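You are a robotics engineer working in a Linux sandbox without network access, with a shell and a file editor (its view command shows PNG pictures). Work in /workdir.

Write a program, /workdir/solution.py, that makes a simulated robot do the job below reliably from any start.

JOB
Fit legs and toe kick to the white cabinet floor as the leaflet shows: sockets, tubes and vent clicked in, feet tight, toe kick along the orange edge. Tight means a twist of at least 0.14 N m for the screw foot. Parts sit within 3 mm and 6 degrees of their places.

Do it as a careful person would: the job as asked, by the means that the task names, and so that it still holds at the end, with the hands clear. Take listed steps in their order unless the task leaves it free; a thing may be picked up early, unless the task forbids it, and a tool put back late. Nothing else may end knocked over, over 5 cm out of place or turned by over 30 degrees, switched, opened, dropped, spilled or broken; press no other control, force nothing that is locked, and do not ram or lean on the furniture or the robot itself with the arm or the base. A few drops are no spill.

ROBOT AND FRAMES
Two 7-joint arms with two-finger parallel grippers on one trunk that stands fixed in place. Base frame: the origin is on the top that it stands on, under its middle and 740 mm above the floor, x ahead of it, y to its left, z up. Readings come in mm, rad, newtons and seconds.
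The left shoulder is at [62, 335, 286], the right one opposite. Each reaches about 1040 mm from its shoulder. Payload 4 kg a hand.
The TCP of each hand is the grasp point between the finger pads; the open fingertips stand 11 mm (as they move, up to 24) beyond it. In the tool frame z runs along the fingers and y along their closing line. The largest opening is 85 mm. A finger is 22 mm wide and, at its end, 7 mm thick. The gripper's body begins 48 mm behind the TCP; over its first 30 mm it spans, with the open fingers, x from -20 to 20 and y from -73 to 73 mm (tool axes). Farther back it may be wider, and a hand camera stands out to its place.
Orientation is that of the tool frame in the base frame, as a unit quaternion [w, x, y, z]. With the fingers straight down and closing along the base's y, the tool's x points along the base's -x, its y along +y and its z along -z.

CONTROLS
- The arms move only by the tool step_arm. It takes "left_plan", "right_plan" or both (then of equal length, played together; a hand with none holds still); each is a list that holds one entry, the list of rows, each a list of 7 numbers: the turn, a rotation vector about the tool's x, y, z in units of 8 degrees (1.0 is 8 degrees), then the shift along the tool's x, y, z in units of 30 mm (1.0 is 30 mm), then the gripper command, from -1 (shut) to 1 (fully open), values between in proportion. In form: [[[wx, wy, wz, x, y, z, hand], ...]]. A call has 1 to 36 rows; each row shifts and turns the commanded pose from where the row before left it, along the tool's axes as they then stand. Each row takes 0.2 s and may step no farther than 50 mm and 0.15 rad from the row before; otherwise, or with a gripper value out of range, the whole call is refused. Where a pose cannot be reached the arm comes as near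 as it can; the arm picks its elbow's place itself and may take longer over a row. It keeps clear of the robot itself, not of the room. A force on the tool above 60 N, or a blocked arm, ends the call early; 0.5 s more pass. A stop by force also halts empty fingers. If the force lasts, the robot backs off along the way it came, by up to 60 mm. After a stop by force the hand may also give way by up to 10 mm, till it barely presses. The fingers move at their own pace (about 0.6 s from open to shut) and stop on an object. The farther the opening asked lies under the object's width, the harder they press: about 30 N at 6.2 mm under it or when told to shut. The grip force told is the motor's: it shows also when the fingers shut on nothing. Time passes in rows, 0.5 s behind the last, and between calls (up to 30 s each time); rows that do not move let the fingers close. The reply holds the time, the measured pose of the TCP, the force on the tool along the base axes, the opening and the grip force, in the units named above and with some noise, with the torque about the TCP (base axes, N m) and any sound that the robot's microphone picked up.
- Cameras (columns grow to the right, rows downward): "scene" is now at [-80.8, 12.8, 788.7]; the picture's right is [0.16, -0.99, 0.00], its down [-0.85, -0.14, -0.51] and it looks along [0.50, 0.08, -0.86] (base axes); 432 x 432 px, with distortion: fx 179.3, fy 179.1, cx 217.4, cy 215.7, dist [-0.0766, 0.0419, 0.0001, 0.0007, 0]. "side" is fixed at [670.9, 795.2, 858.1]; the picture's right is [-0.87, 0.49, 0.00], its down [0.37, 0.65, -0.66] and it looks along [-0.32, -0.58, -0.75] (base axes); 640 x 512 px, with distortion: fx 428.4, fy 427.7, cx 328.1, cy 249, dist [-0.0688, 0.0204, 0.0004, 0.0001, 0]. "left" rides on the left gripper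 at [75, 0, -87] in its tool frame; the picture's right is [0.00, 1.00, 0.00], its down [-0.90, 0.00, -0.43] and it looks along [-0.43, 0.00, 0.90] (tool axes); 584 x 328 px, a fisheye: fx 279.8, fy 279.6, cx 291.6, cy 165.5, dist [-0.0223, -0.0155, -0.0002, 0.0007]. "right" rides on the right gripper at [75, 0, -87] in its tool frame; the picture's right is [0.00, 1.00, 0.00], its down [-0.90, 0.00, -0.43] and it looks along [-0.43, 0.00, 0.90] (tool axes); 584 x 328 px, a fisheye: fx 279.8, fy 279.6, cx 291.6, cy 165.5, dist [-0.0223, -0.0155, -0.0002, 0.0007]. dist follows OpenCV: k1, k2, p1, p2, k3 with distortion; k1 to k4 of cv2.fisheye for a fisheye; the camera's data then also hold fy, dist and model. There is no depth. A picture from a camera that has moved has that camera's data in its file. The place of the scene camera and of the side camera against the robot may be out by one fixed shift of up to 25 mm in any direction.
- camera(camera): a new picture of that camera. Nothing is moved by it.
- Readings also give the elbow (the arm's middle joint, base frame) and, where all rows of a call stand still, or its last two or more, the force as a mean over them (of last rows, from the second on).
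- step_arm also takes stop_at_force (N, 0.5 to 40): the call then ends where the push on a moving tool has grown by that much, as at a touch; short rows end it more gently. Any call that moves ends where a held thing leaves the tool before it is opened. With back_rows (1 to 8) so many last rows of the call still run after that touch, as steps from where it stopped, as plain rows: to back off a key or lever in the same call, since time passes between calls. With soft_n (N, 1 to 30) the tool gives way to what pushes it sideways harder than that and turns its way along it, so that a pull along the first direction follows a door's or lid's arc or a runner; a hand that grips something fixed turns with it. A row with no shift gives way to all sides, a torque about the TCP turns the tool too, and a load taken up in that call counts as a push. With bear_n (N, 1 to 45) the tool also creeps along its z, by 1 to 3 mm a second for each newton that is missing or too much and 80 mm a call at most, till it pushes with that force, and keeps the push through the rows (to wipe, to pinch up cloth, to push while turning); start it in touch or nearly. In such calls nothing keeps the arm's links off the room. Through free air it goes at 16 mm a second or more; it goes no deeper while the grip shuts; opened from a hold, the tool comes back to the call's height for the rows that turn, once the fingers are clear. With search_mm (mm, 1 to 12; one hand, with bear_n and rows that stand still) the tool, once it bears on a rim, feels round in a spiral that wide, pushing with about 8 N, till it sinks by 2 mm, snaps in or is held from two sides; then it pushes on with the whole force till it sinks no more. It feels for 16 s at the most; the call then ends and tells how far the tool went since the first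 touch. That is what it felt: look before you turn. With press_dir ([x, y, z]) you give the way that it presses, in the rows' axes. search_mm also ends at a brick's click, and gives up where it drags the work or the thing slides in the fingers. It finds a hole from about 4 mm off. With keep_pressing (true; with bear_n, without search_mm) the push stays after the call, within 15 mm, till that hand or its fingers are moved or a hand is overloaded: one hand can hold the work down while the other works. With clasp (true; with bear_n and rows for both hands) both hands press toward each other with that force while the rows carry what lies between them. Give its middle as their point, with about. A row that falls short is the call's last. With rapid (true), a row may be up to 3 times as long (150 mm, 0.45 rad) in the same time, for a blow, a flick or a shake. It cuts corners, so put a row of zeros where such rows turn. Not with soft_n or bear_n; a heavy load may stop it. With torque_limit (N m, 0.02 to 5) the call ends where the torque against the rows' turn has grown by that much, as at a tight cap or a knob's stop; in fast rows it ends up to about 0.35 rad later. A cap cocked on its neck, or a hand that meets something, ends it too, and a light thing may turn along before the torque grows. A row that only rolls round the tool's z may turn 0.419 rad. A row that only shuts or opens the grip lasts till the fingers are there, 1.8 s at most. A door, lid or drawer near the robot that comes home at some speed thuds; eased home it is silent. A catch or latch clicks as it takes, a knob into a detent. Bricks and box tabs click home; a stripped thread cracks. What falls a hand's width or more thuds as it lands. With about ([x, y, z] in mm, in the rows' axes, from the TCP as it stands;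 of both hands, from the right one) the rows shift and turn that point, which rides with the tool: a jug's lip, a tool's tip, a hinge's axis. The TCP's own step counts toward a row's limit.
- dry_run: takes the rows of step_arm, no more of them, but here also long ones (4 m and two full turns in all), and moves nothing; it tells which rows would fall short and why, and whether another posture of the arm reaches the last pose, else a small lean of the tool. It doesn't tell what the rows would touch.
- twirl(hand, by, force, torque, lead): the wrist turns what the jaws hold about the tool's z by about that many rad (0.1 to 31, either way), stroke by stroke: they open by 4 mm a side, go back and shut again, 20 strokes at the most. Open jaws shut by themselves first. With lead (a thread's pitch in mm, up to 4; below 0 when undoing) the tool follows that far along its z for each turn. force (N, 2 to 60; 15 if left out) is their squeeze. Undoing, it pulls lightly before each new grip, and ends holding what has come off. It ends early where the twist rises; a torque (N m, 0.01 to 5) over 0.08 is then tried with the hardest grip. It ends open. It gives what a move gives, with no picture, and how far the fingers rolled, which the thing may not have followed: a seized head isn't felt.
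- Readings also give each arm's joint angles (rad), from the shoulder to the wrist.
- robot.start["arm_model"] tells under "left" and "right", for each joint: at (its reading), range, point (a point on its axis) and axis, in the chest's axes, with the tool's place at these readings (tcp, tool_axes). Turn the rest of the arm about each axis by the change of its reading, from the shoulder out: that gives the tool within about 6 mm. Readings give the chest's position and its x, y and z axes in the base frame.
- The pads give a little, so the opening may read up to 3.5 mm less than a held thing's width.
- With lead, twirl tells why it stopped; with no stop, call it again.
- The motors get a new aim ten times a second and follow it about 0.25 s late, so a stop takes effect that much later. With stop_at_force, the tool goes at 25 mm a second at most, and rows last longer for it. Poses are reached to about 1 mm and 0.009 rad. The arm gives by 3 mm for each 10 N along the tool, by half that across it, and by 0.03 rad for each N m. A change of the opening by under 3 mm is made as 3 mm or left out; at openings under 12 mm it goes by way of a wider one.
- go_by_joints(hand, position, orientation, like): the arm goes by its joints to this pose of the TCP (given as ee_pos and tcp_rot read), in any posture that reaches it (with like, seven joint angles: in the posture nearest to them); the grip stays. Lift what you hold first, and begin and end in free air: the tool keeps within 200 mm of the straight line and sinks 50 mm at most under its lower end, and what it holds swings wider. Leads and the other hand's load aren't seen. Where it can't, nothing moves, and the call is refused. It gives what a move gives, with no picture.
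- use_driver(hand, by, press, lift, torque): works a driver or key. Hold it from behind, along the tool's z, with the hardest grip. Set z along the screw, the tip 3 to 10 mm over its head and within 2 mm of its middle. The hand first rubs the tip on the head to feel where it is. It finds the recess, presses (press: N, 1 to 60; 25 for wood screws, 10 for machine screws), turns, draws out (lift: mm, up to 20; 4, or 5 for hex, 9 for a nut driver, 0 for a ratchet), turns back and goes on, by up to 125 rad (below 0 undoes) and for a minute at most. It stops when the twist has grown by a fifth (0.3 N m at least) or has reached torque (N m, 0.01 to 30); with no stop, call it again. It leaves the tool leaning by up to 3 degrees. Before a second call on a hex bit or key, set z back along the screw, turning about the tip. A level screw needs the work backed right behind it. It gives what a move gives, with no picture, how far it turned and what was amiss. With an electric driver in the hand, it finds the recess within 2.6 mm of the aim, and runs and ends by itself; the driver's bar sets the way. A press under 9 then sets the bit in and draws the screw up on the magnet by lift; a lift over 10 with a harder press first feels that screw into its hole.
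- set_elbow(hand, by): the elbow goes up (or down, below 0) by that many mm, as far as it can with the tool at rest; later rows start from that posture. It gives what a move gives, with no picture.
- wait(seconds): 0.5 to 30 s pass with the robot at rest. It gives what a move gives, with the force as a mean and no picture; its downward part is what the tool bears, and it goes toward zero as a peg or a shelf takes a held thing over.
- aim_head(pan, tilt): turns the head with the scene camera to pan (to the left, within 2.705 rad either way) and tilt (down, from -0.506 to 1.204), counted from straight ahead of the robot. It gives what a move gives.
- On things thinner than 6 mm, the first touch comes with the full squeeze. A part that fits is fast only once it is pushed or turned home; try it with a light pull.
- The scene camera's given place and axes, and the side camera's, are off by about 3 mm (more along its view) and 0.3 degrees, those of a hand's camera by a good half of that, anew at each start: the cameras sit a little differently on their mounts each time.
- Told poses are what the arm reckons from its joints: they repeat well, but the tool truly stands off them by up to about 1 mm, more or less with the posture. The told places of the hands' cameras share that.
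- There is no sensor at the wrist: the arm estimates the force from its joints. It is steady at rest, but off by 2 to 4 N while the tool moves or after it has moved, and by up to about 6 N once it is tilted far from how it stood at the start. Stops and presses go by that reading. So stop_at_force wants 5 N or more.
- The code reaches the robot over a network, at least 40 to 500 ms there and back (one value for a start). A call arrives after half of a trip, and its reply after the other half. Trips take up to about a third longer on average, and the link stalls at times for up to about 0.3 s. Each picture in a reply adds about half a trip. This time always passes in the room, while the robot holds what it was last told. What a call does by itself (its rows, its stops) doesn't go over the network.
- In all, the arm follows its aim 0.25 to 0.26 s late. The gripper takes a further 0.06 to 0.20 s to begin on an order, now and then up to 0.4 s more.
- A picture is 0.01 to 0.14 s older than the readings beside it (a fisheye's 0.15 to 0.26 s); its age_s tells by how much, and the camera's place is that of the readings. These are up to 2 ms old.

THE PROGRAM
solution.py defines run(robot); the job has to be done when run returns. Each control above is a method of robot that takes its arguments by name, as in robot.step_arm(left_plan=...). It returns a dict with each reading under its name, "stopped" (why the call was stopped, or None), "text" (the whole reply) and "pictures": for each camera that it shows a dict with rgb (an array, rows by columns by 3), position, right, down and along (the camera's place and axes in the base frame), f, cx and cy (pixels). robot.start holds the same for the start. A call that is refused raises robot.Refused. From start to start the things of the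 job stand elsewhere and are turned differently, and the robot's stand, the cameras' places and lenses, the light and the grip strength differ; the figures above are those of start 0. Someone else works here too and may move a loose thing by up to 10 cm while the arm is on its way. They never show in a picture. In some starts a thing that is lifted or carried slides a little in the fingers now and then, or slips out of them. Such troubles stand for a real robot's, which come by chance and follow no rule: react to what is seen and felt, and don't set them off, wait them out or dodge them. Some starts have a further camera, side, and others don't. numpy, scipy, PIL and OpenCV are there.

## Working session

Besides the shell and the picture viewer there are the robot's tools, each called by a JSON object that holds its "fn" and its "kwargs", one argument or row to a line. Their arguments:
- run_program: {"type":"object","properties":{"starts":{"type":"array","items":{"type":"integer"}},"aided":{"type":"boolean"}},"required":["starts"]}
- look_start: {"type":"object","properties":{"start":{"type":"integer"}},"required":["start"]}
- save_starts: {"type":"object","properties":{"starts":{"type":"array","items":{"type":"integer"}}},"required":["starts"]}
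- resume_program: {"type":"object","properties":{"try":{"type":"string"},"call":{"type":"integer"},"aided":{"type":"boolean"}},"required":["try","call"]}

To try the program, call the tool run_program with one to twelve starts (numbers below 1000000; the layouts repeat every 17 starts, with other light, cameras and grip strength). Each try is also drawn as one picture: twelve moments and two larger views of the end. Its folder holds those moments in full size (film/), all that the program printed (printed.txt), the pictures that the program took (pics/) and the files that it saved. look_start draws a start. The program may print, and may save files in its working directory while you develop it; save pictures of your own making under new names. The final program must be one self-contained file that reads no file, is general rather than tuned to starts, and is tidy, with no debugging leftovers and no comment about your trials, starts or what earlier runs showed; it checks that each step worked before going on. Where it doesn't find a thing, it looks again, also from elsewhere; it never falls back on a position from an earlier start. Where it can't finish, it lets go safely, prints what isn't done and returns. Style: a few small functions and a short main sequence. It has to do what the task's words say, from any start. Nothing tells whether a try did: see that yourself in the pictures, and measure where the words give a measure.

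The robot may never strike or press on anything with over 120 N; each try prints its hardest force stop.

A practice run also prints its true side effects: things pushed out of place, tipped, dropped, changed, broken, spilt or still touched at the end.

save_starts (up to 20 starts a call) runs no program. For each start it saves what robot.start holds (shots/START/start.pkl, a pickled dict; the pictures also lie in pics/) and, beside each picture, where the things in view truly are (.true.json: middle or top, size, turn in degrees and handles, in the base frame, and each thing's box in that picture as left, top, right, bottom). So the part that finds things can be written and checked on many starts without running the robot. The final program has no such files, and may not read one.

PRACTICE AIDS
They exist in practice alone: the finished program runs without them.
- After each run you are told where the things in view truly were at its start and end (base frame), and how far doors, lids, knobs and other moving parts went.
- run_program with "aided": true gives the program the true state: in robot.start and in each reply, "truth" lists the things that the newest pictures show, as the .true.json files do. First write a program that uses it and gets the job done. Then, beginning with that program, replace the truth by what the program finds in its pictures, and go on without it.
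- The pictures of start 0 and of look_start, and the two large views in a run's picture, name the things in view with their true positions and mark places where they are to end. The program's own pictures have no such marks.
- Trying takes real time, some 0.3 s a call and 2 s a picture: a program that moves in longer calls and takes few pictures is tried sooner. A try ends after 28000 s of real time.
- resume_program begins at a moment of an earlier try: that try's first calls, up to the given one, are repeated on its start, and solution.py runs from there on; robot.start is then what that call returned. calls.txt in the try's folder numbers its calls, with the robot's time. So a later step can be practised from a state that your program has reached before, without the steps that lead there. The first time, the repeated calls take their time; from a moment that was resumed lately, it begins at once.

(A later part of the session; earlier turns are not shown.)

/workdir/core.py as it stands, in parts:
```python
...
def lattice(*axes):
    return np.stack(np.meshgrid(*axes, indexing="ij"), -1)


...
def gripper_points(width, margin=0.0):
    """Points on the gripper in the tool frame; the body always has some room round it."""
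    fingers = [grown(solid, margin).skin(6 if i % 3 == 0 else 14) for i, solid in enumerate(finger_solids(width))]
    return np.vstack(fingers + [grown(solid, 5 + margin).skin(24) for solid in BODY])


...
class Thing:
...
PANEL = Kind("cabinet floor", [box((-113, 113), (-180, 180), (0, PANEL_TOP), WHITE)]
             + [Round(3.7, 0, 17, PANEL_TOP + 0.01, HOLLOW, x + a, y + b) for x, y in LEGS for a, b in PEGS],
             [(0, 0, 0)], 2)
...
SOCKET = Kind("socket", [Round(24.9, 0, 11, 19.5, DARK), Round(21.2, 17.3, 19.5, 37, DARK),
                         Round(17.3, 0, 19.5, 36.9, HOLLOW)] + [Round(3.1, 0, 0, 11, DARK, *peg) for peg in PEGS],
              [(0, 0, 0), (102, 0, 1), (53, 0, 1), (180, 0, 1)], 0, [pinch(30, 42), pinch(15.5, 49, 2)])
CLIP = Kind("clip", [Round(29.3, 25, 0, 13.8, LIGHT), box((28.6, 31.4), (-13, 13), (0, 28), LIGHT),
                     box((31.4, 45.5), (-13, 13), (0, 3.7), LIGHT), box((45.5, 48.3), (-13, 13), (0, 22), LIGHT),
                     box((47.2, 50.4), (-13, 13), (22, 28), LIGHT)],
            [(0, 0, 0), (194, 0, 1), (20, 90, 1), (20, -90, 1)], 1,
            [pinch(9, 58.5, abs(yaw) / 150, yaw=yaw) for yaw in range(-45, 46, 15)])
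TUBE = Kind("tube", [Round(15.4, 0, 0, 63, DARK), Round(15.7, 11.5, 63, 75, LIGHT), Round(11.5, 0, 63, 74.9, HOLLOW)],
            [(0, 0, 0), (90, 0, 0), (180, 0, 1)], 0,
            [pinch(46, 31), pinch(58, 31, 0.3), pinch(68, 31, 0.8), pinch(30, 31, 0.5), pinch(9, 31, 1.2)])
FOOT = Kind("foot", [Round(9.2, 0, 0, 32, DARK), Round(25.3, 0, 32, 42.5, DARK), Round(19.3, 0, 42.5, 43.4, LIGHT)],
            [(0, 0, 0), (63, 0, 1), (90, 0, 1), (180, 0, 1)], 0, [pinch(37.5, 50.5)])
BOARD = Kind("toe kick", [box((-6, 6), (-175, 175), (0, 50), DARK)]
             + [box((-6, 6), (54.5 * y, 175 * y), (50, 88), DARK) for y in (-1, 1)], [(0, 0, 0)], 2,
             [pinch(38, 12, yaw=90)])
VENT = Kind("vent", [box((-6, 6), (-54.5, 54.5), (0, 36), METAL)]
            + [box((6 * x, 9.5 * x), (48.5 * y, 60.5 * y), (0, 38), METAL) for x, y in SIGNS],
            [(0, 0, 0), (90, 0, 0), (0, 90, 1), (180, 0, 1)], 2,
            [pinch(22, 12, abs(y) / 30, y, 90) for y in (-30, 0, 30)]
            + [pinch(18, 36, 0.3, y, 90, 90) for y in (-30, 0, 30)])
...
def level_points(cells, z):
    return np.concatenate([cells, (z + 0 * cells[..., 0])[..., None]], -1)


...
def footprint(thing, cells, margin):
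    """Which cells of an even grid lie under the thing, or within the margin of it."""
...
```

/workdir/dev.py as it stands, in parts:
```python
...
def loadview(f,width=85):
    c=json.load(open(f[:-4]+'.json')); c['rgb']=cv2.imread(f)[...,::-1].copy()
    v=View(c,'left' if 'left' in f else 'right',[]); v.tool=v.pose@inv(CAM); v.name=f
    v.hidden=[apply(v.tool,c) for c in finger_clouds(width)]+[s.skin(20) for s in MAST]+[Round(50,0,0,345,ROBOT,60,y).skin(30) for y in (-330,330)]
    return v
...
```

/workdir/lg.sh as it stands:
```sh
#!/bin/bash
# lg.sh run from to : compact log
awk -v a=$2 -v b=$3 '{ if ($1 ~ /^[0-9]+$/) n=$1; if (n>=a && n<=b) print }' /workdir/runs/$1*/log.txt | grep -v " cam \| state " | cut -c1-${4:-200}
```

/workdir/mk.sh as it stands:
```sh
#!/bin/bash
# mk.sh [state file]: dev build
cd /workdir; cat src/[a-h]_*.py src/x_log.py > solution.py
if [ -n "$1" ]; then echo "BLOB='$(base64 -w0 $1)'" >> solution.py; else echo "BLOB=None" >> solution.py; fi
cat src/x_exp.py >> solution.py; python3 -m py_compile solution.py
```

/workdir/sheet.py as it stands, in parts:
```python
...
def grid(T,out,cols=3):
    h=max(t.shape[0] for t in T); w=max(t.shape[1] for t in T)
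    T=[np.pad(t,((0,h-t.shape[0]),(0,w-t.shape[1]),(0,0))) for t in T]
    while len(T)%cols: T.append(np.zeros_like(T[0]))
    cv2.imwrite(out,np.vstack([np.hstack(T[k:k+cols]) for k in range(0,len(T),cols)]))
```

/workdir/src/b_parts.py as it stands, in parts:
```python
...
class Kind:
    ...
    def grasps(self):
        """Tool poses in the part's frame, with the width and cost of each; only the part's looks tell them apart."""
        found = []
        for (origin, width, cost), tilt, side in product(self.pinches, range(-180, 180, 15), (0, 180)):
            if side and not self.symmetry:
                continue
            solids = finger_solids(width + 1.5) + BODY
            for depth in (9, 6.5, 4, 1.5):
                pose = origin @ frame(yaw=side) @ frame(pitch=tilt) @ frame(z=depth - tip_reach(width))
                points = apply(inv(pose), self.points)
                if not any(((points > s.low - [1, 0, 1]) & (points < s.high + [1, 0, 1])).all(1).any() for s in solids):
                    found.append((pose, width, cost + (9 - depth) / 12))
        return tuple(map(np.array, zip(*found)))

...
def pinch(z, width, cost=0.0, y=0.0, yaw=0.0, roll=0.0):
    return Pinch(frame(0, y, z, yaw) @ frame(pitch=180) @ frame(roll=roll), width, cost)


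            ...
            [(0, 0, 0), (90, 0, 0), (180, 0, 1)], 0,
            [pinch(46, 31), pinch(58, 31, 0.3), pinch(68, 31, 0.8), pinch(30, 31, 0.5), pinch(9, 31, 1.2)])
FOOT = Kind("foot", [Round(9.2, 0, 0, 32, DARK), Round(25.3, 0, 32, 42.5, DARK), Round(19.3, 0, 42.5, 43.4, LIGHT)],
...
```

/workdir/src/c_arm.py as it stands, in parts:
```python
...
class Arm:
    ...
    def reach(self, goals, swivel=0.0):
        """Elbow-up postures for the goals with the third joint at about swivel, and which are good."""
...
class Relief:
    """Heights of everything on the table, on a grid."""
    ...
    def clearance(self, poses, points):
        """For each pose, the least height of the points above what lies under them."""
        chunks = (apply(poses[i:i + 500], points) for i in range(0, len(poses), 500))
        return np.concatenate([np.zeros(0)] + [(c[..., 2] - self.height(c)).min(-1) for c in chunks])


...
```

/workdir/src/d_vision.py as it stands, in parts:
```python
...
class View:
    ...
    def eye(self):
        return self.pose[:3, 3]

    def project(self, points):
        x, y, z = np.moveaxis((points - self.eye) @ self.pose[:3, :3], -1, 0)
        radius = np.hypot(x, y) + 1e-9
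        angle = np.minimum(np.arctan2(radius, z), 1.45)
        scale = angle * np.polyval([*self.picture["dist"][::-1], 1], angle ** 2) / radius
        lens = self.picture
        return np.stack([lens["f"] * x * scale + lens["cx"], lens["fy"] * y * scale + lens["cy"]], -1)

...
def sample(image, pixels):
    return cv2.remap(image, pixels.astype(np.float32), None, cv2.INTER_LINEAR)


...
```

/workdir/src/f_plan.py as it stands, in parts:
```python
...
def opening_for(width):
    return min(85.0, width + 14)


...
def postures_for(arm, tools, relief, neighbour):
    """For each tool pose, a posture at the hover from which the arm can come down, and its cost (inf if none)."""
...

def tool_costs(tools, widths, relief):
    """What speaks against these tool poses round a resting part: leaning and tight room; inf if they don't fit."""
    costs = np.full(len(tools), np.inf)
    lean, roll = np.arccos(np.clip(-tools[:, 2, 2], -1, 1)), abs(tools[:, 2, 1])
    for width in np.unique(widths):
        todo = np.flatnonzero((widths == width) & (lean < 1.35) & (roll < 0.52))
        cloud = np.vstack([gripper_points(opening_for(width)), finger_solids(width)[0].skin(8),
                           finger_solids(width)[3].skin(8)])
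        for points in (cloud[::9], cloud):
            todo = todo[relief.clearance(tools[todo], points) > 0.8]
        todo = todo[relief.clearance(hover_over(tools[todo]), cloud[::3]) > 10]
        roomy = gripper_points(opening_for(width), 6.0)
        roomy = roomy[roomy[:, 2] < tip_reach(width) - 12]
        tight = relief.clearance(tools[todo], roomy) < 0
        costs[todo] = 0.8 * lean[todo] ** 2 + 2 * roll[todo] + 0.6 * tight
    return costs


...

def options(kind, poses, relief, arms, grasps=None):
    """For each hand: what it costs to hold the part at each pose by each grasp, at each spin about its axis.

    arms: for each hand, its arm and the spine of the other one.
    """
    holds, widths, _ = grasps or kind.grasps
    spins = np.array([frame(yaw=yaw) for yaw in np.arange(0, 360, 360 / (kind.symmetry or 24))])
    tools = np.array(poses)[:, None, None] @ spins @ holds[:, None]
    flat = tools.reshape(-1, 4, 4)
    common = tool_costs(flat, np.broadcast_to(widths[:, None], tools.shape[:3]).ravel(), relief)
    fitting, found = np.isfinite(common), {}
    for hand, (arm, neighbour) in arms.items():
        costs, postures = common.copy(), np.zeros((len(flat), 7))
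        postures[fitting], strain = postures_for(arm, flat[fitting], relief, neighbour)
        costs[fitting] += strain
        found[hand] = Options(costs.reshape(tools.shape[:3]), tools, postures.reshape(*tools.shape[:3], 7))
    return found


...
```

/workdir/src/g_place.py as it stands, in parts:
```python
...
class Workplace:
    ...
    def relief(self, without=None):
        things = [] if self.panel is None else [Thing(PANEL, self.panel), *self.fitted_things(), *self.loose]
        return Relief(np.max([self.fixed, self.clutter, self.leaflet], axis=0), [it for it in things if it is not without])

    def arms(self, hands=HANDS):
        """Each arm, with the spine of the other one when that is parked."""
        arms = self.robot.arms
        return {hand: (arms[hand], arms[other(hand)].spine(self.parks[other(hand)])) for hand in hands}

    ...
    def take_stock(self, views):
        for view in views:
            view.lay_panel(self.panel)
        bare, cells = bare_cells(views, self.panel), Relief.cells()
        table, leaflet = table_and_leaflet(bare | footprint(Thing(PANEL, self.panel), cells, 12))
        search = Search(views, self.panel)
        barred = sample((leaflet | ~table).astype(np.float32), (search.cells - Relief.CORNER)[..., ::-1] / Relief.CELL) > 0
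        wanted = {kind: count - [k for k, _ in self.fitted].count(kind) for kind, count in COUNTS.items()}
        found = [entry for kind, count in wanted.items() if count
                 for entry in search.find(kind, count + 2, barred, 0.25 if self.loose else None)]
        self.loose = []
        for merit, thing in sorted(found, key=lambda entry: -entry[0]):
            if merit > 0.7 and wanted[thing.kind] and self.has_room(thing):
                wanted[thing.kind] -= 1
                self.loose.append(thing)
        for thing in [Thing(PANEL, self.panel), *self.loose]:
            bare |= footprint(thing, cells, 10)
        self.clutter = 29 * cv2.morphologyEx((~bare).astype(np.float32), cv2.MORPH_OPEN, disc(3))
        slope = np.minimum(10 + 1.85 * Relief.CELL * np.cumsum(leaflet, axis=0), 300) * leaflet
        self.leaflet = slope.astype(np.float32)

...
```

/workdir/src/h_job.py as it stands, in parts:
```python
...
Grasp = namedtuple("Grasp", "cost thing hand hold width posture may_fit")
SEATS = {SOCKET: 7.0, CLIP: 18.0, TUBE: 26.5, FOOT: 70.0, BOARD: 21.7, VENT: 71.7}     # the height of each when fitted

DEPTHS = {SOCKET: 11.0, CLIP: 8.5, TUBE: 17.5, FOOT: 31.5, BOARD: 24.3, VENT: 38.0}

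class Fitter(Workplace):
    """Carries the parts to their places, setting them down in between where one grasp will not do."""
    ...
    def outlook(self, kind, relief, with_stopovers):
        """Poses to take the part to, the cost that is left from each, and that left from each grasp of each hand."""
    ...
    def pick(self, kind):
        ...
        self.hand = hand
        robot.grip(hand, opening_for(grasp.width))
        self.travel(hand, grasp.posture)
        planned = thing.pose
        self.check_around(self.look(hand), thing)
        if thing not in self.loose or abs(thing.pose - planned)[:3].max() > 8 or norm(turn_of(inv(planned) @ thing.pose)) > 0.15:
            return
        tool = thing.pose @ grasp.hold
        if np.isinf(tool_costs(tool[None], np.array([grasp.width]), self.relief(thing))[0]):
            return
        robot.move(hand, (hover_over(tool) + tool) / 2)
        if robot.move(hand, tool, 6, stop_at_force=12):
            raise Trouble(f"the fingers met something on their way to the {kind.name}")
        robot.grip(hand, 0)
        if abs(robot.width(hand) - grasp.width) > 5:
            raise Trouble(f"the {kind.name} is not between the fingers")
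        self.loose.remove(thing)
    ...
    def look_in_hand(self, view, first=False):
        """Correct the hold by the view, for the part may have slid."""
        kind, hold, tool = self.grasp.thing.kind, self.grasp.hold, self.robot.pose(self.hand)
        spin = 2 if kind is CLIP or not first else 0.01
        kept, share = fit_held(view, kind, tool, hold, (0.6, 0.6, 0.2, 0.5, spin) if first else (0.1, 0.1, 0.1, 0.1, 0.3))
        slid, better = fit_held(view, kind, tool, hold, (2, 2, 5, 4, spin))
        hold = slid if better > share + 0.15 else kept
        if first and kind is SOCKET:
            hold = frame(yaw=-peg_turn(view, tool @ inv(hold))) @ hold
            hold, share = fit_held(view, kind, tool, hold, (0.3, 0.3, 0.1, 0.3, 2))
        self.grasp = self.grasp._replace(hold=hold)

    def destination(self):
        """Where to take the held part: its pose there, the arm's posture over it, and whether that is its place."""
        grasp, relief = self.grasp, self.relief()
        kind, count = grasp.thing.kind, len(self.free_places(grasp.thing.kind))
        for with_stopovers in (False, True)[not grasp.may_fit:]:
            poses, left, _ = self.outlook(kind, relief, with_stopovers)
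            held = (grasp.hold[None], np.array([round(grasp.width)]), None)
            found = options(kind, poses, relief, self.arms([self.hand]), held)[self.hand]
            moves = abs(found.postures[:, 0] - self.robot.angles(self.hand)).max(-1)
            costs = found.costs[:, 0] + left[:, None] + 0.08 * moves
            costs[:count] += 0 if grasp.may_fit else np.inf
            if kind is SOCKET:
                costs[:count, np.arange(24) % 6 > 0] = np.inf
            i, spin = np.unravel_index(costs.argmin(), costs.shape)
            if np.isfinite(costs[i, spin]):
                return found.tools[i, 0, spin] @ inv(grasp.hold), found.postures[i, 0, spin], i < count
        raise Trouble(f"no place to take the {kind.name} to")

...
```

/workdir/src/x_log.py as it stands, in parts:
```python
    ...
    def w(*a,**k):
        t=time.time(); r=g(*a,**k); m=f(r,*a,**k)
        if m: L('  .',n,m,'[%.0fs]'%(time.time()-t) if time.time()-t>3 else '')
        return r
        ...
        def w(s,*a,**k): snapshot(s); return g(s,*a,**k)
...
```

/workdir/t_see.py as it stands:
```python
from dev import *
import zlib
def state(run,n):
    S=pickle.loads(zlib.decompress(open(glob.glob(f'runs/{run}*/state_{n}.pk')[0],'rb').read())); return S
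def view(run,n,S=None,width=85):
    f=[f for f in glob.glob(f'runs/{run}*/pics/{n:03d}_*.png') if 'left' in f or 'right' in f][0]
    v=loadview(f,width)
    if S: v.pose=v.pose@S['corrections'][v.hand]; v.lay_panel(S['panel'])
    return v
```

```bash
cd /workdir; grep -n "choose\|gap\|TROUBLE\|destin\|heard\|Error\|Trouble\|sear=" runs/015*/log.txt | cut -d: -f2- | cut -c1-165 | sed 's/^  . //'
```

```text
destination socket(393.0,278.8,25.5) yaw7.7 up1.00 final=True q(0.2,0.5,-0.0,1.9,0.0,1.0,0.1) 
74 202 step l (390.9,276.1,56.5) F(-3,-6,9) w42.4 bear=12 sear=3 the l:[-6.5, -1.3, -5.1]
gap in (-5.5,-1.4,4.1) clicks 0
gap press14 (-5.4,-1.4,3.8) clicks 0
76 207 step l (391.4,276.3,51.4) F(-7,-6,22) w42.8 bear=22 heard:snap
gap press22 (-4.9,-1.2,-1.0) clicks 1
choose 0.9 right socket(135.9,172.5,18.5) yaw0.0 up1.00 T(-1.1,-1.5,-0.5) y-8.0 t0 fit=True w42 toolz(-0.25,0.07,-0.97) hold(4,-1,45) 
destination socket(308.9,15.5,25.5) yaw7.5 up1.00 final=True q(0.9,0.4,0.2,2.1,-0.5,0.5,-1.9) 
destination socket(313.9,10.5,25.5) yaw9.9 up1.00 final=True q(0.9,0.4,0.2,2.1,-0.5,0.6,-1.9) 
gap in (0.2,0.2,5.8) clicks 1
gap press14 (0.2,0.3,4.6) clicks 1
103 261 step r (314.3,6.5,52.5) F(-1,-6,21) w42.4 bear=22 heard:snap
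gap press22 (0.3,0.2,0.6) clicks 2
choose 0.4 right socket(160.9,333.2,18.5) yaw0.0 up1.00 T(-1.1,-1.8,-0.5) y75.0 t0 fit=True w42 toolz(-0.26,0.00,-0.97) hold(4,0,45) 
destination socket(270.8,256.7,25.5) yaw99.9 up1.00 final=True q(1.1,1.1,0.0,0.6,-0.2,1.6,-0.7) 
gap in (0.2,0.2,5.6) clicks 2
gap press14 (0.1,0.3,4.8) clicks 2
125 302 step r (275.2,259.2,52.0) F(-2,-9,21) w42.8 bear=22 heard:snap
gap press22 (0.4,0.4,0.2) clicks 3
choose 1.7 left socket(138.6,435.1,18.5) yaw0.0 up1.00 T(2.6,0.1,-0.5) y111.0 t0 fit=True w42 toolz(-0.25,-0.43,-0.87) hold(5,8,46) 
destination socket(430.2,30.7,25.5) yaw-170.0 up1.00 final=True q(1.0,0.7,-0.0,1.6,0.6,1.1,0.9) 
152 360 step l (424.3,24.7,56.9) F(0,-1,-1) w42.8 bear=12 sear=3 stopp:row 8 (left): it sank and bears again, or is held from two sides the l:[0.3, 1.0, -5.5]
gap in (1.4,0.6,4.4) clicks 3
gap press14 (1.7,0.7,2.8) clicks 3
gap press22 (1.6,0.6,0.6) clicks 3
155 368 step l (425.0,24.5,52.3) F(-4,4,32) w42.8 bear=32 heard:snap
gap press32 (2.0,1.1,-0.1) clicks 4
choose 0.3 left clip(422.6,456.4,14.0) yaw21.0 up1.00 T(2.6,0.4,0.0) y112.0 t0 fit=True w58 toolz(0.00,0.00,-1.00) hold(0,0,22) 
destination clip(303.8,8.5,32.0) yaw-169.9 up1.00 final=True q(0.9,0.5,0.0,1.9,-0.0,0.7,2.1) 
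gap in (-0.0,-0.4,3.3) clicks 4
gap press (-0.1,-0.9,3.3) clicks 4
choose 1.0 left clip(398.2,645.3,14.0) yaw-103.0 up1.00 T(2.2,0.3,0.0) y-13.0 t0 fit=True w58 toolz(-0.06,-0.25,-0.97) hold(-4,0,24) 
destination clip(152.0,-34.0,14.0) yaw-135.0 up1.00 final=False q(1.3,0.4,0.2,2.2,-0.7,0.6,-1.3) 
choose 0.8 left clip(152.0,-34.0,14.0) yaw-135.0 up1.00 fit=True w58 toolz(-0.18,-0.18,-0.97) hold(-4,0,24) 
destination clip(152.0,-34.0,14.0) yaw-135.0 up1.00 final=False q(1.3,0.4,0.2,2.2,-0.7,0.6,-1.3) 
choose 0.8 left clip(152.0,-34.0,14.0) yaw-135.0 up1.00 fit=True w58 toolz(-0.18,-0.18,-0.97) hold(-4,0,24) 
destination clip(152.0,-34.0,14.0) yaw-135.0 up1.00 final=False q(1.3,0.4,0.2,2.2,-0.7,0.6,-1.2) 
choose 0.8 left clip(152.0,-34.0,14.0) yaw-135.0 up1.00 fit=True w58 toolz(-0.18,-0.18,-0.97) hold(-4,0,24) 
destination clip(152.0,-34.0,14.0) yaw-135.0 up1.00 final=False q(1.3,0.4,0.2,2.2,-0.7,0.6,-1.2) 
choose 0.8 left clip(152.0,-34.0,14.0) yaw-135.0 up1.00 fit=True w58 toolz(-0.18,-0.18,-0.97) hold(-4,0,24) 
destination clip(152.0,-34.0,14.0) yaw-135.0 up1.00 final=False q(1.3,0.4,0.2,2.2,-0.7,0.6,-1.2) 
choose 0.8 left clip(152.0,-34.0,14.0) yaw-135.0 up1.00 fit=True w58 toolz(-0.18,-0.18,-0.97) hold(-4,0,24) 
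destination clip(152.0,-34.0,14.0) yaw-135.0 up1.00 final=False q(1.3,0.4,0.2,2.2,-0.7,0.6,-1.2) 
choose 0.8 left clip(152.0,-34.0,14.0) yaw-135.0 up1.00 fit=True w58 toolz(-0.18,-0.18,-0.97) hold(-4,0,24) 
destination clip(152.0,-34.0,14.0) yaw-135.0 up1.00 final=False q(1.3,0.4,0.2,2.2,-0.7,0.6,-1.2) 
choose 0.8 left clip(152.0,-34.0,14.0) yaw-135.0 up1.00 fit=True w58 toolz(-0.18,-0.18,-0.97) hold(-4,0,24) 
destination clip(152.0,-34.0,14.0) yaw-135.0 up1.00 final=False q(1.3,0.4,0.2,2.2,-0.7,0.6,-1.2) 
choose 0.8 left clip(152.0,-34.0,14.0) yaw-135.0 up1.00 fit=True w58 toolz(-0.18,-0.18,-0.97) hold(-4,0,24) 
destination clip(152.0,-34.0,14.0) yaw-135.0 up1.00 final=False q(1.3,0.4,0.2,2.2,-0.7,0.6,-1.2) 
choose 1.3 left tube(245.1,-115.2,15.7) yaw133.7 up0.00 T(1.1,0.8,0.7) y134.0 t90 fit=True w31 toolz(0.35,-0.36,-0.87) hold(-12,0,53) [11s]
destination tube(316.5,9.3,64.0) yaw55.6 up1.00 final=True q(1.4,0.9,-0.0,1.4,0.7,1.6,0.5) 
gap in (0.0,0.3,-0.9) clicks 4
gap press14 (0.1,-0.5,-1.1) clicks 4
366 730 step l (308.9,-0.7,76.3) F(-1,3,21) w30.8 bear=22 heard:snap
gap press22 (0.3,0.1,-2.2) clicks 5
choose 2.2 right tube(265.5,-235.8,15.7) yaw-38.4 up0.00 T(0.5,0.2,0.7) y-38.0 t90 fit=True w31 toolz(-0.39,0.31,-0.87) hold(-12,0,53) [5s]
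destination tube(386.5,277.6,64.0) yaw70.7 up1.00 final=True q(0.9,0.8,-0.0,2.0,0.3,-0.8,-0.1) 
gap in (-0.1,-0.3,-0.7) clicks 5
gap press14 (0.4,1.4,-1.3) clicks 5
393 792 step r (380.8,262.1,78.7) F(-5,-9,22) w30.8 bear=22 heard:snap
gap press22 (0.8,1.9,-2.4) clicks 6
choose 2.9 right tube(134.9,79.9,15.7) yaw-135.8 up0.00 T(-1.1,-1.1,0.7) y-136.0 t90 fit=False w31 toolz(-0.00,-0.00,-1.00) hold(-14,-0,46) [10s]
destination tube(152.0,92.0,15.7) yaw0.0 up0.00 final=False q(1.3,0.6,-0.0,1.9,0.0,0.7,1.8) [4s]
choose 1.1 right tube(152.0,92.0,15.7) yaw0.0 up0.00 fit=True w31 toolz(-0.71,-0.00,-0.71) hold(-10,0,56) 
destination tube(270.5,254.8,64.0) yaw85.7 up1.00 final=True q(0.9,0.6,-0.2,2.0,1.0,-0.2,2.6) 
gap in (0.4,0.4,-0.5) clicks 6
gap press14 (0.4,1.1,-0.8) clicks 6
437 896 step r (269.6,245.0,80.9) F(-3,-10,24) w30.8 bear=22 heard:snap
gap press22 (0.5,1.5,-1.8) clicks 7
  !! TROUBLE no way to grasp a tube
grasp = self.choose(kind)
  File "solution.py", line 1215, in choose
raise Trouble(f"no way to grasp a {kind.name}")
<run_path>.Trouble: no way to grasp a tube
```

```bash
cd /workdir; ls runs/015*/*.pk | sort -t_ -k3 -n | tail -2; cat >> t_see.py <<'E'
KS=[PANEL,SOCKET,CLIP,TUBE,FOOT,BOARD,VENT]
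def job(run,n):
    S=state(run,n)
    class C: start=S.pop('start')
    j=Fitter(C); j.robot.opening=S.pop('opening'); S.pop('n'); th=lambda t:Thing(KS[t[0]],t[1])
    vars(j).update(S); j.loose=[th(t) for t in j.loose]; j.fitted=[(KS[k],p) for k,p in j.fitted]
    if j.grasp: j.grasp=Grasp(*j.grasp); j.grasp=j.grasp._replace(thing=th(j.grasp.thing))
    return j
def relief_img(j,x0,x1,y0,y1,s=3):
    H=j.relief().heights; a=((np.array([[x0,y0],[x1,y1]])-Relief.CORNER)/2).astype(int)
    h=H[a[0,0]:a[1,0],a[0,1]:a[1,1]][::-1,::-1]
    return cv2.resize(cv2.applyColorMap(np.clip(h*3,0,255).astype(np.uint8),cv2.COLORMAP_TURBO),None,fx=s,fy=s,interpolation=0)
def ortho(views,x0,x1,y0,y1,z,s=1.5):
    c=level_points(lattice(np.arange(x1,x0,-1/s),np.arange(y1,y0,-1/s)),z); out=0; W=1e-9
    for v in views:
        d=norm(v.eye-c,axis=-1); px=v.project(c); w=((v.eye[2]-z)/d)**24*(400/d)**2*sample(v.free,px)
        out=out+w[...,None]*sample(v.picture['rgb'],px); W=W+w[...,None]
    return (255*(out/W/255)**0.7).astype(np.uint8)[...,::-1].copy()
E
python3 - <<'E'
from t_see import *
n=max(int(f.split('_')[-1][:-3]) for f in glob.glob('runs/015*/state_*.pk')); j=job('015',n)
vs=[loadview(f) for f in sorted(glob.glob('runs/013*/pics/0[0-5]*_[lr]*.png'))[2:14]]
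grid([relief_img(j,200,600,-360,0),ortho(vs,200,600,-360,0,15)],'v/a.png',2)
E
```

```text
runs/015_start0/state_428.pk
runs/015_start0/state_441.pk
```

View /workdir/v/a.png

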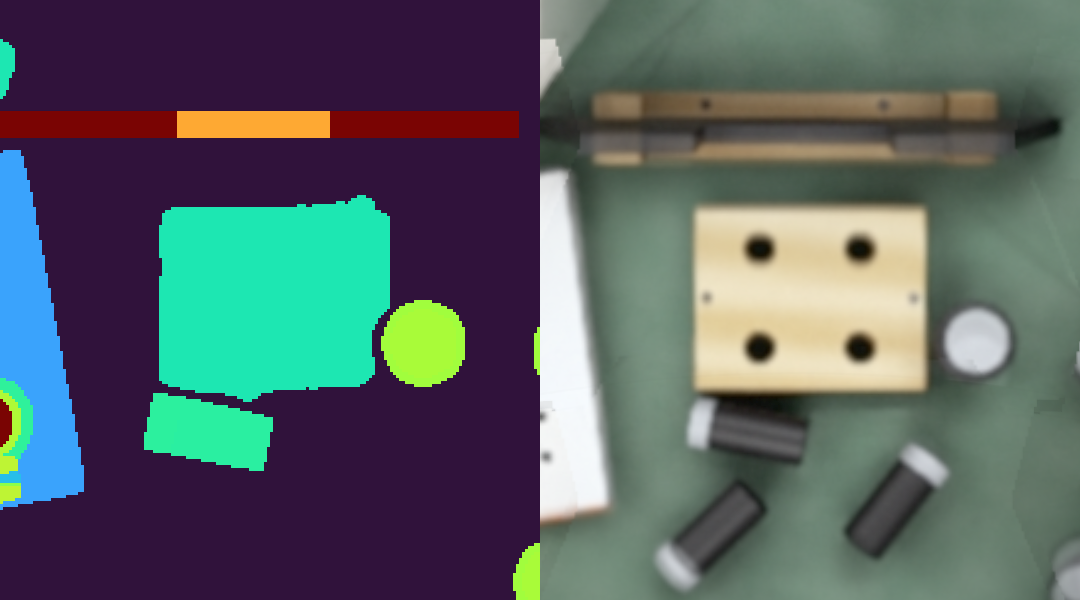

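```bash
cd /workdir; ./lg.sh 015 160 181 170; ./lg.sh 015 350 369 170
```

```text
160 376 step l (423.3,26.4,105.5) F(1,-0,-2) w72.8  
161 380 go_b l (412.8,452.4,141.9) F(1,0,-1) w72.8  
162 382 go_b l (413.0,452.4,91.9) F(-1,-0,0) w72.8  
  . fit_resting 0.89 d(-2.1,-1.1,0.0) clip(420.4,455.4,14.0) yaw21.7 up1.00 T(0.4,-0.6,0.0) y112.0 t0 
165 385 step l (409.9,451.7,56.5) F(1,-1,-0) w72.8  
166 388 step l (411.2,451.4,21.7) F(1,-1,1) w72.8 stop=12 
167 389 step l (411.1,451.3,21.8) F(1,-1,1) w56.8  
168 391 step l (411.4,451.3,33.8) F(2,-2,-1) w56.8  
169 392 step l (410.9,451.4,91.8) F(0,-1,-1) w56.8  
  . fit_held 0.53 d(0.2,0.1,-0.1)(-0.0,-0.4,0.2) clip(420.7,455.1,83.9) yaw21.6 up1.00 T(-0.3,0.1,-0.1) y112.0 t0 
  . fit_held 0.56 d(0.6,0.1,-0.7)(-0.0,-0.0,0.2) clip(421.2,455.2,84.6) yaw21.6 up1.00 T(0.2,0.2,0.6) y112.0 t0 
  . destination clip(303.8,8.5,32.0) yaw-169.9 up1.00 final=True q(0.9,0.5,0.0,1.9,-0.0,0.7,2.1) 
172 402 go_b l (314.2,10.0,109.9) F(1,0,-0) w56.8  
  . fit_held 0.22 d(-0.1,-0.0,-0.1)(0.0,-0.0,-0.3) clip(303.9,8.5,102.0) yaw-169.3 up1.00 T(-1.1,0.5,0.0) y-80.0 t0 
  . fit_held 0.44 d(1.1,-1.0,-1.0)(-0.0,-4.2,0.1) clip(303.5,7.5,102.2) yaw-169.7 up1.00 T(-1.5,-0.5,0.2) y-80.0 t0 
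  . fit_resting 0.75 d(1.2,-0.7,0.0) cabinet floor(351.6,143.0,9.0) yaw10.6 up1.00 T(0.6,0.0,0.0) y-79.0 t0 
  . goal (317.3,10.3,38.6)
175 408 step l (317.3,9.7,50.1) F(1,0,0) w56.8 stop=10 
176 410 step l (317.1,10.0,41.9) F(1,1,1) w56.8 stop=9 stopp:row 7 (left): F
  . gap in (-0.0,-0.4,3.3) clicks 4
177 412 step l (317.1,9.5,41.9) F(0,1,7) w56.8 bear=8 
  . gap press (-0.1,-0.9,3.3) clicks 4
178 414 step l (317.1,9.5,41.9) F(1,1,0) w71.2  
179 416 step l (317.0,10.2,109.0) F(0,-0,-2) w71.2  
  . choose 1.0 left clip(398.2,645.3,14.0) yaw-103.0 up1.00 T(2.2,0.3,0.0) y-13.0 t0 fit=True w58 toolz(-0.06,-0.25,-0.97) hold(-4,0,24) 
  . fit_resting 0.92 d(-0.3,0.3,0.0) tube(244.7,-115.0,15.7) yaw133.9 up0.00 T(0.7,1.0,0.7) y134.0 t90 
352 697 step l (233.8,-103.1,62.8) F(2,1,-0) w45.2  
353 699 step l (233.1,-104.3,27.7) F(2,1,-0) w45.2 stop=12 
354 701 step l (233.3,-104.5,27.8) F(2,0,0) w30.8  
355 702 step l (233.6,-103.8,39.8) F(1,1,-2) w30.8  
356 704 step l (233.8,-104.0,98.7) F(1,0,-1) w30.8  
  . fit_held 0.71 d(0.1,-0.8,0.2)(0.0,-0.2,-0.0) tube(245.4,-114.5,86.1) yaw164.2 up0.00 T(0.4,0.5,0.1) y43.0 t90 
  . fit_held 0.68 d(0.1,-0.8,0.3)(-0.0,-1.4,0.0) tube(245.2,-114.4,85.6) yaw139.4 up0.03 T(0.2,0.6,-0.4) y43.0 t90 
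  . destination tube(316.5,9.3,64.0) yaw55.6 up1.00 final=True q(1.4,0.9,-0.0,1.4,0.7,1.6,0.5) 
359 713 go_b l (264.8,-98.0,174.7) F(0,0,-1) w30.8  
360 717 go_b l (309.0,-0.4,149.7) F(0,-1,-2) w30.8  
  . fit_held 0.54 d(-0.1,-0.1,-0.1)(0.0,-0.0,0.0) tube(316.6,9.3,134.3) yaw55.9 up1.00 T(-0.4,-0.7,-0.7) y-124.0 t0 
  . fit_held 0.94 d(-1.2,-0.3,0.2)(-0.0,-0.9,0.0) tube(317.4,10.0,135.3) yaw55.9 up1.00 T(0.4,0.0,0.3) y-124.0 t0 
  . fit_resting 0.67 d(0.2,0.8,0.0) cabinet floor(351.8,143.8,9.0) yaw10.7 up1.00 T(0.8,0.8,0.0) y-79.0 t0 
  . goal (308.9,-0.1,78.7)
363 722 step l (309.1,0.5,99.1) F(1,0,-1) w30.8 stop=10 
364 725 step l (309.0,0.1,77.8) F(2,1,2) w30.8 stop=9 
  . gap in (0.0,0.3,-0.9) clicks 4
365 728 step l (309.0,-1.0,77.5) F(0,2,14) w30.8 bear=14 
  . gap press14 (0.1,-0.5,-1.1) clicks 4
366 730 step l (308.9,-0.7,76.3) F(-1,3,21) w30.8 bear=22 heard:snap
  . gap press22 (0.3,0.1,-2.2) clicks 5
367 732 step l (308.8,-0.7,76.2) F(1,1,-0) w45.2  
368 734 step l (309.5,0.6,137.5) F(1,0,-3) w45.2  
```

```bash
cd /workdir; python3 - <<'E'
p='src/b_parts.py'; s=open(p).read()
s=s.replace('''            if side and not self.symmetry:
                continue
''','''            if not self.symmetry and (side or tilt and abs(origin[2, 1]) > 0.99):
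                continue
''')
s=s.replace("pinch(30, 31, 0.5), pinch(9, 31, 1.2)])","pinch(30, 31, 0.5), pinch(9, 31, 1.2),\n             pinch(37.5, 75, 0.5, roll=90)])")
open(p,'w').write(s)
p='src/f_plan.py'; s=open(p).read()
s=s.replace("width + 14","width + 10")
s=s.replace("def tool_costs(tools, widths, relief):","def tool_costs(tools, widths, relief, least=0.8):")
s=s.replace("relief.clearance(tools[todo], points) > 0.8","relief.clearance(tools[todo], points) > least")
s=s.replace("def options(kind, poses, relief, arms, grasps=None):","def options(kind, poses, relief, arms, grasp=None):")
s=s.replace('''    arms: for each hand, its arm and the spine of the other one.
    """
    holds, widths, _ = grasps or kind.grasps
''','''    arms: for each hand, its arm and the spine of the other one. grasp: the only one to consider, with some leniency.
    """
    holds, widths = kind.grasps[:2] if grasp is None else (grasp.hold[None], np.array([round(grasp.width) - 2]))
''')
s=s.replace("tools.shape[:3]).ravel(), relief)","tools.shape[:3]).ravel(), relief, -2 if grasp else 0.8)")
open(p,'w').write(s)
p='src/h_job.py'; s=open(p).read()
s=s.replace('''            held = (grasp.hold[None], np.array([round(grasp.width)]), None)
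''','').replace("self.arms([self.hand]), held)","self.arms([self.hand]), grasp)")
s=s.replace("TUBE: 26.5","TUBE: 24.5").replace("TUBE: 17.5","TUBE: 19.5").replace("FOOT: 70.0","FOOT: 67.5").replace("FOOT: 31.5","FOOT: 32.0")
s=s.replace("better > share + 0.15","better > max(share + 0.15, 0.55)")
s=s.replace("self.relief(thing))[0]):","self.relief(thing), -1)[0]):")
open(p,'w').write(s)
p='src/g_place.py'; s=open(p).read()
s=s.replace('''            bare |= footprint(thing, cells, 10)
''','''            bare |= footprint(thing, cells, 10) & (thing.kind is not BOARD)     # the toe kick's stand stays
''')
open(p,'w').write(s)
E
ls runs/015*/*.pk | sort -t_ -k3 -n | sed -n 6,12p; ./mk.sh runs/015_start0/state_181.pk
```

```text
runs/015_start0/state_107.pk
runs/015_start0/state_118.pk
runs/015_start0/state_129.pk
runs/015_start0/state_143.pk
runs/015_start0/state_159.pk
runs/015_start0/state_171.pk
runs/015_start0/state_181.pk
```

{"fn": "resume_program", "kwargs": {
  "try": "015_start0",
  "call": 181,
  "aided": true
}}

```text
start 0: the program ran to its end; ended at 1035 s after 320 calls; force stops 0; side effects: cabtube is still touched; picture: runs/016_start0/film.png
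truly, at the start (base frame, mm): cabinet floor middle [350.0, 147.0, 9.0], turned -82.0 degrees; toe kick clip middle [420.0, 456.0, 14.0], turned 112.0 degrees; toe kick clip middle [396.0, 645.0, 14.0], turned -13.0 degrees; toe kick board middle [515.0, -170.0, 50.0], turned -90.0 degrees; leg socket middle [137.0, 174.0, 19.0], turned -8.0 degrees; leg tube middle [265.0, -236.0, 15.0], turned -38.0 degrees; screw foot middle [138.0, -153.0, 22.0], turned 24.0 degrees; leg socket middle [136.0, 435.0, 19.0], turned 111.0 degrees; leg tube middle [136.0, 81.0, 15.0], turned -136.0 degrees; screw foot middle [211.0, -371.0, 22.0], turned -49.0 degrees; leg socket middle [162.0, 335.0, 19.0], turned 75.0 degrees; leg tube middle [244.0, -116.0, 15.0], turned 134.0 degrees; screw foot middle [369.0, -283.0, 22.0], turned -63.0 degrees; leg socket middle [257.0, 416.0, 19.0], turned 129.0 degrees; leg tube middle [311.0, -140.0, 15.0], turned 79.0 degrees; screw foot middle [364.0, -384.0, 22.0], turned -57.0 degrees
truly, at the end (base frame, mm): cabinet floor middle [351.0, 145.0, 9.0], turned -80.0 degrees; toe kick clip middle [307.0, 10.0, 32.0], turned -80.0 degrees; toe kick clip middle [151.0, -36.0, 14.0], turned -45.0 degrees; toe kick board middle [515.0, -170.0, 50.0], turned -90.0 degrees; leg socket middle [316.0, 11.0, 26.0], turned -80.0 degrees; leg tube middle [388.0, 279.0, 63.0], turned -106.0 degrees; screw foot middle [138.0, -153.0, 22.0], turned 24.0 degrees; leg socket middle [432.0, 33.0, 26.0], turned -80.0 degrees; leg tube middle [432.0, 33.0, 62.0], turned 114.0 degrees; screw foot middle [211.0, -371.0, 22.0], turned -49.0 degrees; leg socket middle [271.0, 258.0, 26.0], turned 100.0 degrees; leg tube middle [316.0, 12.0, 62.0], turned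 -125.0 degrees; screw foot middle [369.0, -283.0, 22.0], turned -63.0 degrees; leg socket middle [387.0, 279.0, 26.0], turned 100.0 degrees; leg tube middle [273.0, 263.0, 81.0], turned -109.0 degrees; screw foot middle [364.0, -384.0, 22.0], turned -57.0 degrees
```

```bash
cd /workdir; cat > sm.sh <<'E'
#!/bin/bash
grep "choose\|gap\|TROUBLE\|destin\|heard\|Error\|sear=" /workdir/runs/$1*/log.txt | cut -c1-${2:-165} | sed 's/^  . //' | uniq
E
chmod +x sm.sh; ./sm.sh 016 | awk '!s[substr($0,1,30)]++'; tail -32 runs/016*/log.txt | cut -c1-170 | grep -v " cam " | head -22
```

```text
choose 1.0 left clip(398.2,645.3,14.0) yaw-103.0 up1.00 fit=True w58 toolz(-0.06,-0.25,-0.97) hold(-4,0,24) 
destination clip(152.0,-34.0,14.0) yaw-135.0 up1.00 final=False q(1.3,0.4,0.2,2.2,-0.7,0.6,-1.3) 
choose 0.8 left clip(152.0,-34.0,14.0) yaw-135.0 up1.00 fit=True w58 toolz(-0.18,-0.18,-0.97) hold(-4,0,24) 
choose 1.3 left tube(245.1,-115.2,15.7) yaw133.7 up0.00 T(1.1,0.8,0.7) y134.0 t90 fit=True w31 toolz(0.35,-0.36,-0.87) hold(-12,0,53) [12s]
destination tube(316.5,9.3,62.0) yaw55.6 up1.00 final=True q(1.4,1.0,-0.0,1.4,0.7,1.6,0.5) [3s]
gap in (0.2,0.4,1.6) clicks 0
gap press14 (0.7,0.1,1.1) clicks 0
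384 756 step l (308.9,-1.0,77.4) F(-2,2,21) w30.8 bear=22 heard:snap
gap press22 (0.4,0.1,0.1) clicks 1
choose 2.2 right tube(265.5,-235.8,15.7) yaw-38.4 up0.00 T(0.5,0.2,0.7) y-38.0 t90 fit=True w31 toolz(-0.39,0.31,-0.87) hold(-12,0,53) [5s]
destination tube(386.5,277.4,62.0) yaw70.8 up1.00 final=True q(0.9,0.8,-0.0,2.0,0.3,-0.8,-0.1) 
gap in (0.6,0.7,11.6) clicks 1
gap press14 (0.4,0.9,11.1) clicks 1
gap press22 (0.5,1.4,10.9) clicks 1
gap press32 (1.3,3.9,10.3) clicks 1
choose 2.9 right tube(134.9,79.9,15.7) yaw-135.8 up0.00 T(-1.1,-1.1,0.7) y-136.0 t90 fit=False w31 toolz(-0.00,-0.00,-1.00) hold(-14,-0,46) [10s]
destination tube(152.0,92.0,15.7) yaw-0.0 up0.00 final=False q(1.3,0.6,-0.0,1.9,0.0,0.7,1.8) [4s]
choose 1.1 right tube(152.0,92.0,15.7) yaw-0.0 up0.00 fit=True w31 toolz(-0.71,-0.00,-0.71) hold(-10,0,56) 
destination tube(432.9,30.9,62.0) yaw-64.2 up1.00 final=True q(1.1,1.0,-0.0,1.1,0.6,1.6,0.8) 
gap in (-0.1,0.2,12.8) clicks 1
gap press14 (0.0,0.4,12.4) clicks 1
456 925 step r (428.1,42.2,81.2) F(-5,-5,21) w30.8 bear=22 heard:snap
gap press22 (-0.2,0.1,11.7) clicks 2
choose 3.4 right tube(311.0,-139.9,15.7) yaw78.8 up0.00 T(0.0,0.1,0.7) y79.0 t90 fit=False w75 toolz(-0.25,0.05,-0.97) hold(-6,-1,38) [5s]
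destination tube(353.4,144.0,33.7) yaw90.0 up0.00 final=False q(1.0,0.8,-0.0,1.4,0.0,1.0,0.5) [5s]
choose 1.1 right tube(353.4,144.0,33.7) yaw90.0 up0.00 fit=True w31 toolz(0.71,-0.00,-0.71) hold(-10,-3,56) 
destination tube(273.3,256.6,62.0) yaw55.1 up1.00 final=True q(1.2,0.6,-0.0,2.0,-0.0,-0.2,0.0) 
501 1035 step r (268.3,250.2,96.7) F(-1,-3,7) w30.8 bear=12 sear=3 the r:[0.4, 1.5, -0.1]
  !! TROUBLE the tube does not go into its seat
self.lower_into(pose,DEPTHS[kind]); gap('in')
  . fit_held 0.33 d(-0.3,1.5,0.4)(-0.0,0.2,-0.0) tube(353.7,148.3,103.1) yaw88.7 up-0.00 T(1.7,1.3,0.1) y-134.0 t91 
  . fit_held 0.46 d(1.6,0.6,-5.5)(-0.0,4.1,0.0) tube(347.5,147.5,104.7) yaw102.8 up0.06 T(-4.5,0.5,1.7) y-134.0 t91 
  . state 493
  . destination tube(273.3,256.6,62.0) yaw55.1 up1.00 final=True q(1.2,0.6,-0.0,2.0,-0.0,-0.2,0.0) 
494 1006 go_b r (267.8,247.0,261.5) F(-1,-0,-0) w30.8  
495 1008 go_b r (268.7,247.4,151.1) F(-1,-0,-1) w30.8  
  . fit_held 0.23 d(0.1,0.0,0.1)(-0.0,-0.0,-0.0) tube(273.8,257.0,132.0) yaw55.1 up1.00 T(1.8,-0.0,-1.0) y-110.0 t0 
  . fit_held 0.61 d(1.1,-1.5,-3.2)(0.0,-8.7,-0.0) tube(270.8,253.1,133.7) yaw54.9 up0.99 T(-1.2,-3.9,0.7) y-110.0 t0 
  . fit_resting 0.48 d(-1.6,0.1,0.0) cabinet floor(351.8,144.1,9.0) yaw10.4 up1.00 T(0.8,1.1,0.0) y-79.0 t0 
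  . goal (268.3,248.3,78.3)
498 1013 step r (267.7,247.9,100.8) F(-0,0,-1) w30.8 stop=10 
499 1015 step r (267.9,248.3,96.8) F(-2,-1,1) w30.8 stop=9 stopp:row 6 (right): F
500 1018 step r (267.9,248.7,96.7) F(-2,-5,11) w30.8 bear=12 
501 1035 step r (268.3,250.2,96.7) F(-1,-3,7) w30.8 bear=12 sear=3 the r:[0.4, 1.5, -0.1]
  !! TROUBLE the tube does not go into its seat
ick(kind)
    ~~~~~^^
  File "solution.py", line 1394, in w
    def w(s,*a,**k): snapshot(s); return g(s,*a,**k)
                                         ~^^^^^^^^^^
  File "solution.py", line 1297, in put
    self.seat(kind, self.panel @ place)
```

```bash
cd /workdir; awk '/choose 2.2/{f=1} f' runs/016*/log.txt | grep "fit_held\| cam \|w30.8 stop\|w40.8 stop\|w41.2 stop" | cut -c1-140 | sed 's/^  . //'; python3 - <<'E'
from t_see import *
n=sorted(int(f.split('_')[-1][:-3]) for f in glob.glob('runs/016*/state_*.pk')); print(n[:6])
j=job('016',n[1]); g=j.grasp; print(g.hold)
R=j.relief(); poses,left,on=j.outlook(CLIP,R,False); print(poses[0],left)
T=poses[0]@g.hold; print(tool_costs(T[None],np.array([55]),R,-2),R.clearance(T[None],gripper_points(65)))
a,nb=j.arms()['left']; print(postures_for(a,T[None],R,nb))
for sw in (0,.7,-.7,1.3,-1.3): print(a.reach(T[None],sw))
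E
```

```text
394 cam right
396 787 step r (279.2,-246.0,27.7) F(1,-0,-0) w40.8 stop=12 
401 cam right
fit_held 0.61 d(-0.2,0.0,-0.0)(0.0,-0.0,0.0) tube(263.7,-235.5,85.9) yaw-6.6 up0.00 T(0.7,-0.5,-0.1) y-144.0 t90 
fit_held 0.77 d(-4.5,-0.2,3.7)(-0.0,-3.6,-0.0) tube(258.8,-231.4,85.8) yaw141.4 up-0.06 T(-4.2,3.6,-0.2) y-144.0 t90 
407 cam right
fit_held 0.48 d(-0.0,-0.0,0.0)(0.0,-0.0,0.0) tube(386.2,276.9,131.9) yaw71.0 up1.00 T(0.2,-0.1,-6.1) y-109.0 t3 
fit_held 0.59 d(3.8,0.2,-3.3)(0.0,1.8,0.0) tube(386.2,276.3,137.2) yaw71.0 up1.00 T(0.2,-0.7,-0.8) y-109.0 t3 
408 811 step r (382.3,264.0,106.9) F(-1,-1,1) w30.8 stop=10 
409 814 step r (382.4,264.1,95.9) F(-1,-0,0) w30.8 stop=9 stopp:row 11 (right): F
416 cam right
421 cam right
423 851 step r (130.5,75.0,29.6) F(-1,-1,-1) w40.8 stop=12 
428 cam right
fit_held 0.80 d(-0.2,0.4,-0.1)(0.0,0.5,-0.0) tube(136.6,79.9,86.1) yaw47.2 up-0.01 T(-0.4,-1.1,0.1) y142.0 t90 
fit_held 0.80 d(-0.6,0.4,-0.9)(-0.0,3.0,-0.0) tube(136.7,80.0,87.2) yaw44.3 up-0.05 T(-0.3,-1.0,1.2) y142.0 t90 
431 cam right
fit_held 0.71 d(-0.2,-0.1,-0.1)(0.0,-0.0,0.0) tube(152.0,91.7,85.8) yaw-58.5 up0.00 T(1.0,0.7,-0.2) y-118.0 t89 
fit_held 0.85 d(-1.0,-0.3,-0.7)(0.0,2.4,0.0) tube(152.2,91.5,86.8) yaw-177.4 up-0.04 T(1.2,0.5,0.8) y-118.0 t89 
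433 876 step r (160.2,91.6,29.8) F(0,-1,3) w30.8 stop=8 
440 cam right
442 893 step r (171.0,91.5,25.9) F(1,-1,2) w40.8 stop=12 
447 cam right
fit_held 0.83 d(-0.2,-0.5,-0.1)(-0.0,-0.8,0.0) tube(151.1,91.8,85.1) yaw-20.4 up0.00 T(0.1,-0.2,0.1) y53.0 t90 
fit_held 0.89 d(-1.6,-0.7,1.6)(0.0,0.6,-0.0) tube(150.6,91.7,83.4) yaw-174.5 up-0.02 T(-0.4,-0.3,-1.6) y53.0 t90 
452 cam right
fit_held 0.36 d(0.0,0.0,0.1)(0.0,-0.0,0.0) tube(433.2,30.7,131.5) yaw-64.2 up1.00 T(-0.8,-0.3,0.5) y115.0 t1 
fit_held 0.64 d(-9.3,0.7,-7.3)(0.0,1.6,0.0) tube(434.2,30.1,143.0) yaw-64.2 up1.00 T(0.2,-0.9,12.0) y115.0 t1 
453 917 step r (428.1,41.8,92.3) F(-1,0,2) w30.8 stop=10 
454 920 step r (428.2,42.1,82.3) F(0,-1,1) w30.8 stop=9 stopp:row 10 (right): F
460 cam right
465 cam right
472 cam right
fit_held 0.65 d(0.6,-0.1,-0.2)(-0.0,0.0,-0.0) tube(311.4,-139.9,85.1) yaw-41.4 up-0.00 T(0.4,0.1,0.1) y-157.0 t90 
fit_held 0.83 d(2.0,0.6,-2.6)(0.0,1.3,-0.0) tube(313.3,-141.0,86.9) yaw-11.7 up-0.00 T(2.3,-1.0,1.9) y-157.0 t90 
477 cam right
fit_held 0.65 d(-0.2,0.2,-0.1)(-0.0,-0.0,0.0) tube(353.4,143.5,103.6) yaw90.9 up0.00 T(0.4,2.5,2.6) y-89.0 t90 
fit_held 0.91 d(-0.9,0.6,0.7)(0.0,-0.3,0.0) tube(353.9,142.8,102.9) yaw90.9 up0.00 T(0.9,1.8,1.9) y-89.0 t90 
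486 cam right
488 992 step r (335.3,147.7,44.1) F(-3,1,2) w40.8 stop=12 
493 cam right
fit_held 0.33 d(-0.3,1.5,0.4)(-0.0,0.2,-0.0) tube(353.7,148.3,103.1) yaw88.7 up-0.00 T(1.7,1.3,0.1) y-134.0 t91 
fit_held 0.46 d(1.6,0.6,-5.5)(-0.0,4.1,0.0) tube(347.5,147.5,104.7) yaw102.8 up0.06 T(-4.5,0.5,1.7) y-134.0 t91 
497 cam right
fit_held 0.23 d(0.1,0.0,0.1)(-0.0,-0.0,-0.0) tube(273.8,257.0,132.0) yaw55.1 up1.00 T(1.8,-0.0,-1.0) y-110.0 t0 
fit_held 0.61 d(1.1,-1.5,-3.2)(0.0,-8.7,-0.0) tube(270.8,253.1,133.7) yaw54.9 up0.99 T(-1.2,-3.9,0.7) y-110.0 t0 
498 1013 step r (267.7,247.9,100.8) F(-0,0,-1) w30.8 stop=10 
499 1015 step r (267.9,248.3,96.8) F(-2,-1,1) w30.8 stop=9 stopp:row 6 (right): F
[181, 194, 203, 214, 221, 232]
[[-0.97 -0.    0.25 -3.77]
 [-0.    1.    0.   -0.68]
 [-0.25  0.   -0.97 24.32]
 [ 0.    0.    0.    1.  ]]
[[ -0.98   0.18   0.   270.63]
 [ -0.18  -0.98   0.   255.05]
 [  0.     0.     1.    18.  ]
 [  0.     0.     0.     1.  ]] [0.]
[inf] [4.47]
(array([[ 0.24,  0.33,  0.05,  2.28, -0.15,  0.77, -0.25]]), array([0.36]))
(array([[ 0.2 ,  0.54,  0.  ,  2.35, -0.2 ,  0.49, -0.2 ]]), array([ True]))
(array([[ 0.72,  0.63,  0.71,  2.37, -0.76,  0.69,  0.45]]), array([ True]))
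(array([[-0.3 ,  0.67, -0.68,  2.33,  0.55,  0.56, -1.01]]), array([ True]))
(array([[ 1.05,  0.97,  1.34,  2.38, -1.04,  1.15,  0.88]]), array([ True]))
(array([[-0.59,  1.04, -1.27,  2.32,  1.04,  0.98, -1.6 ]]), array([ True]))
```

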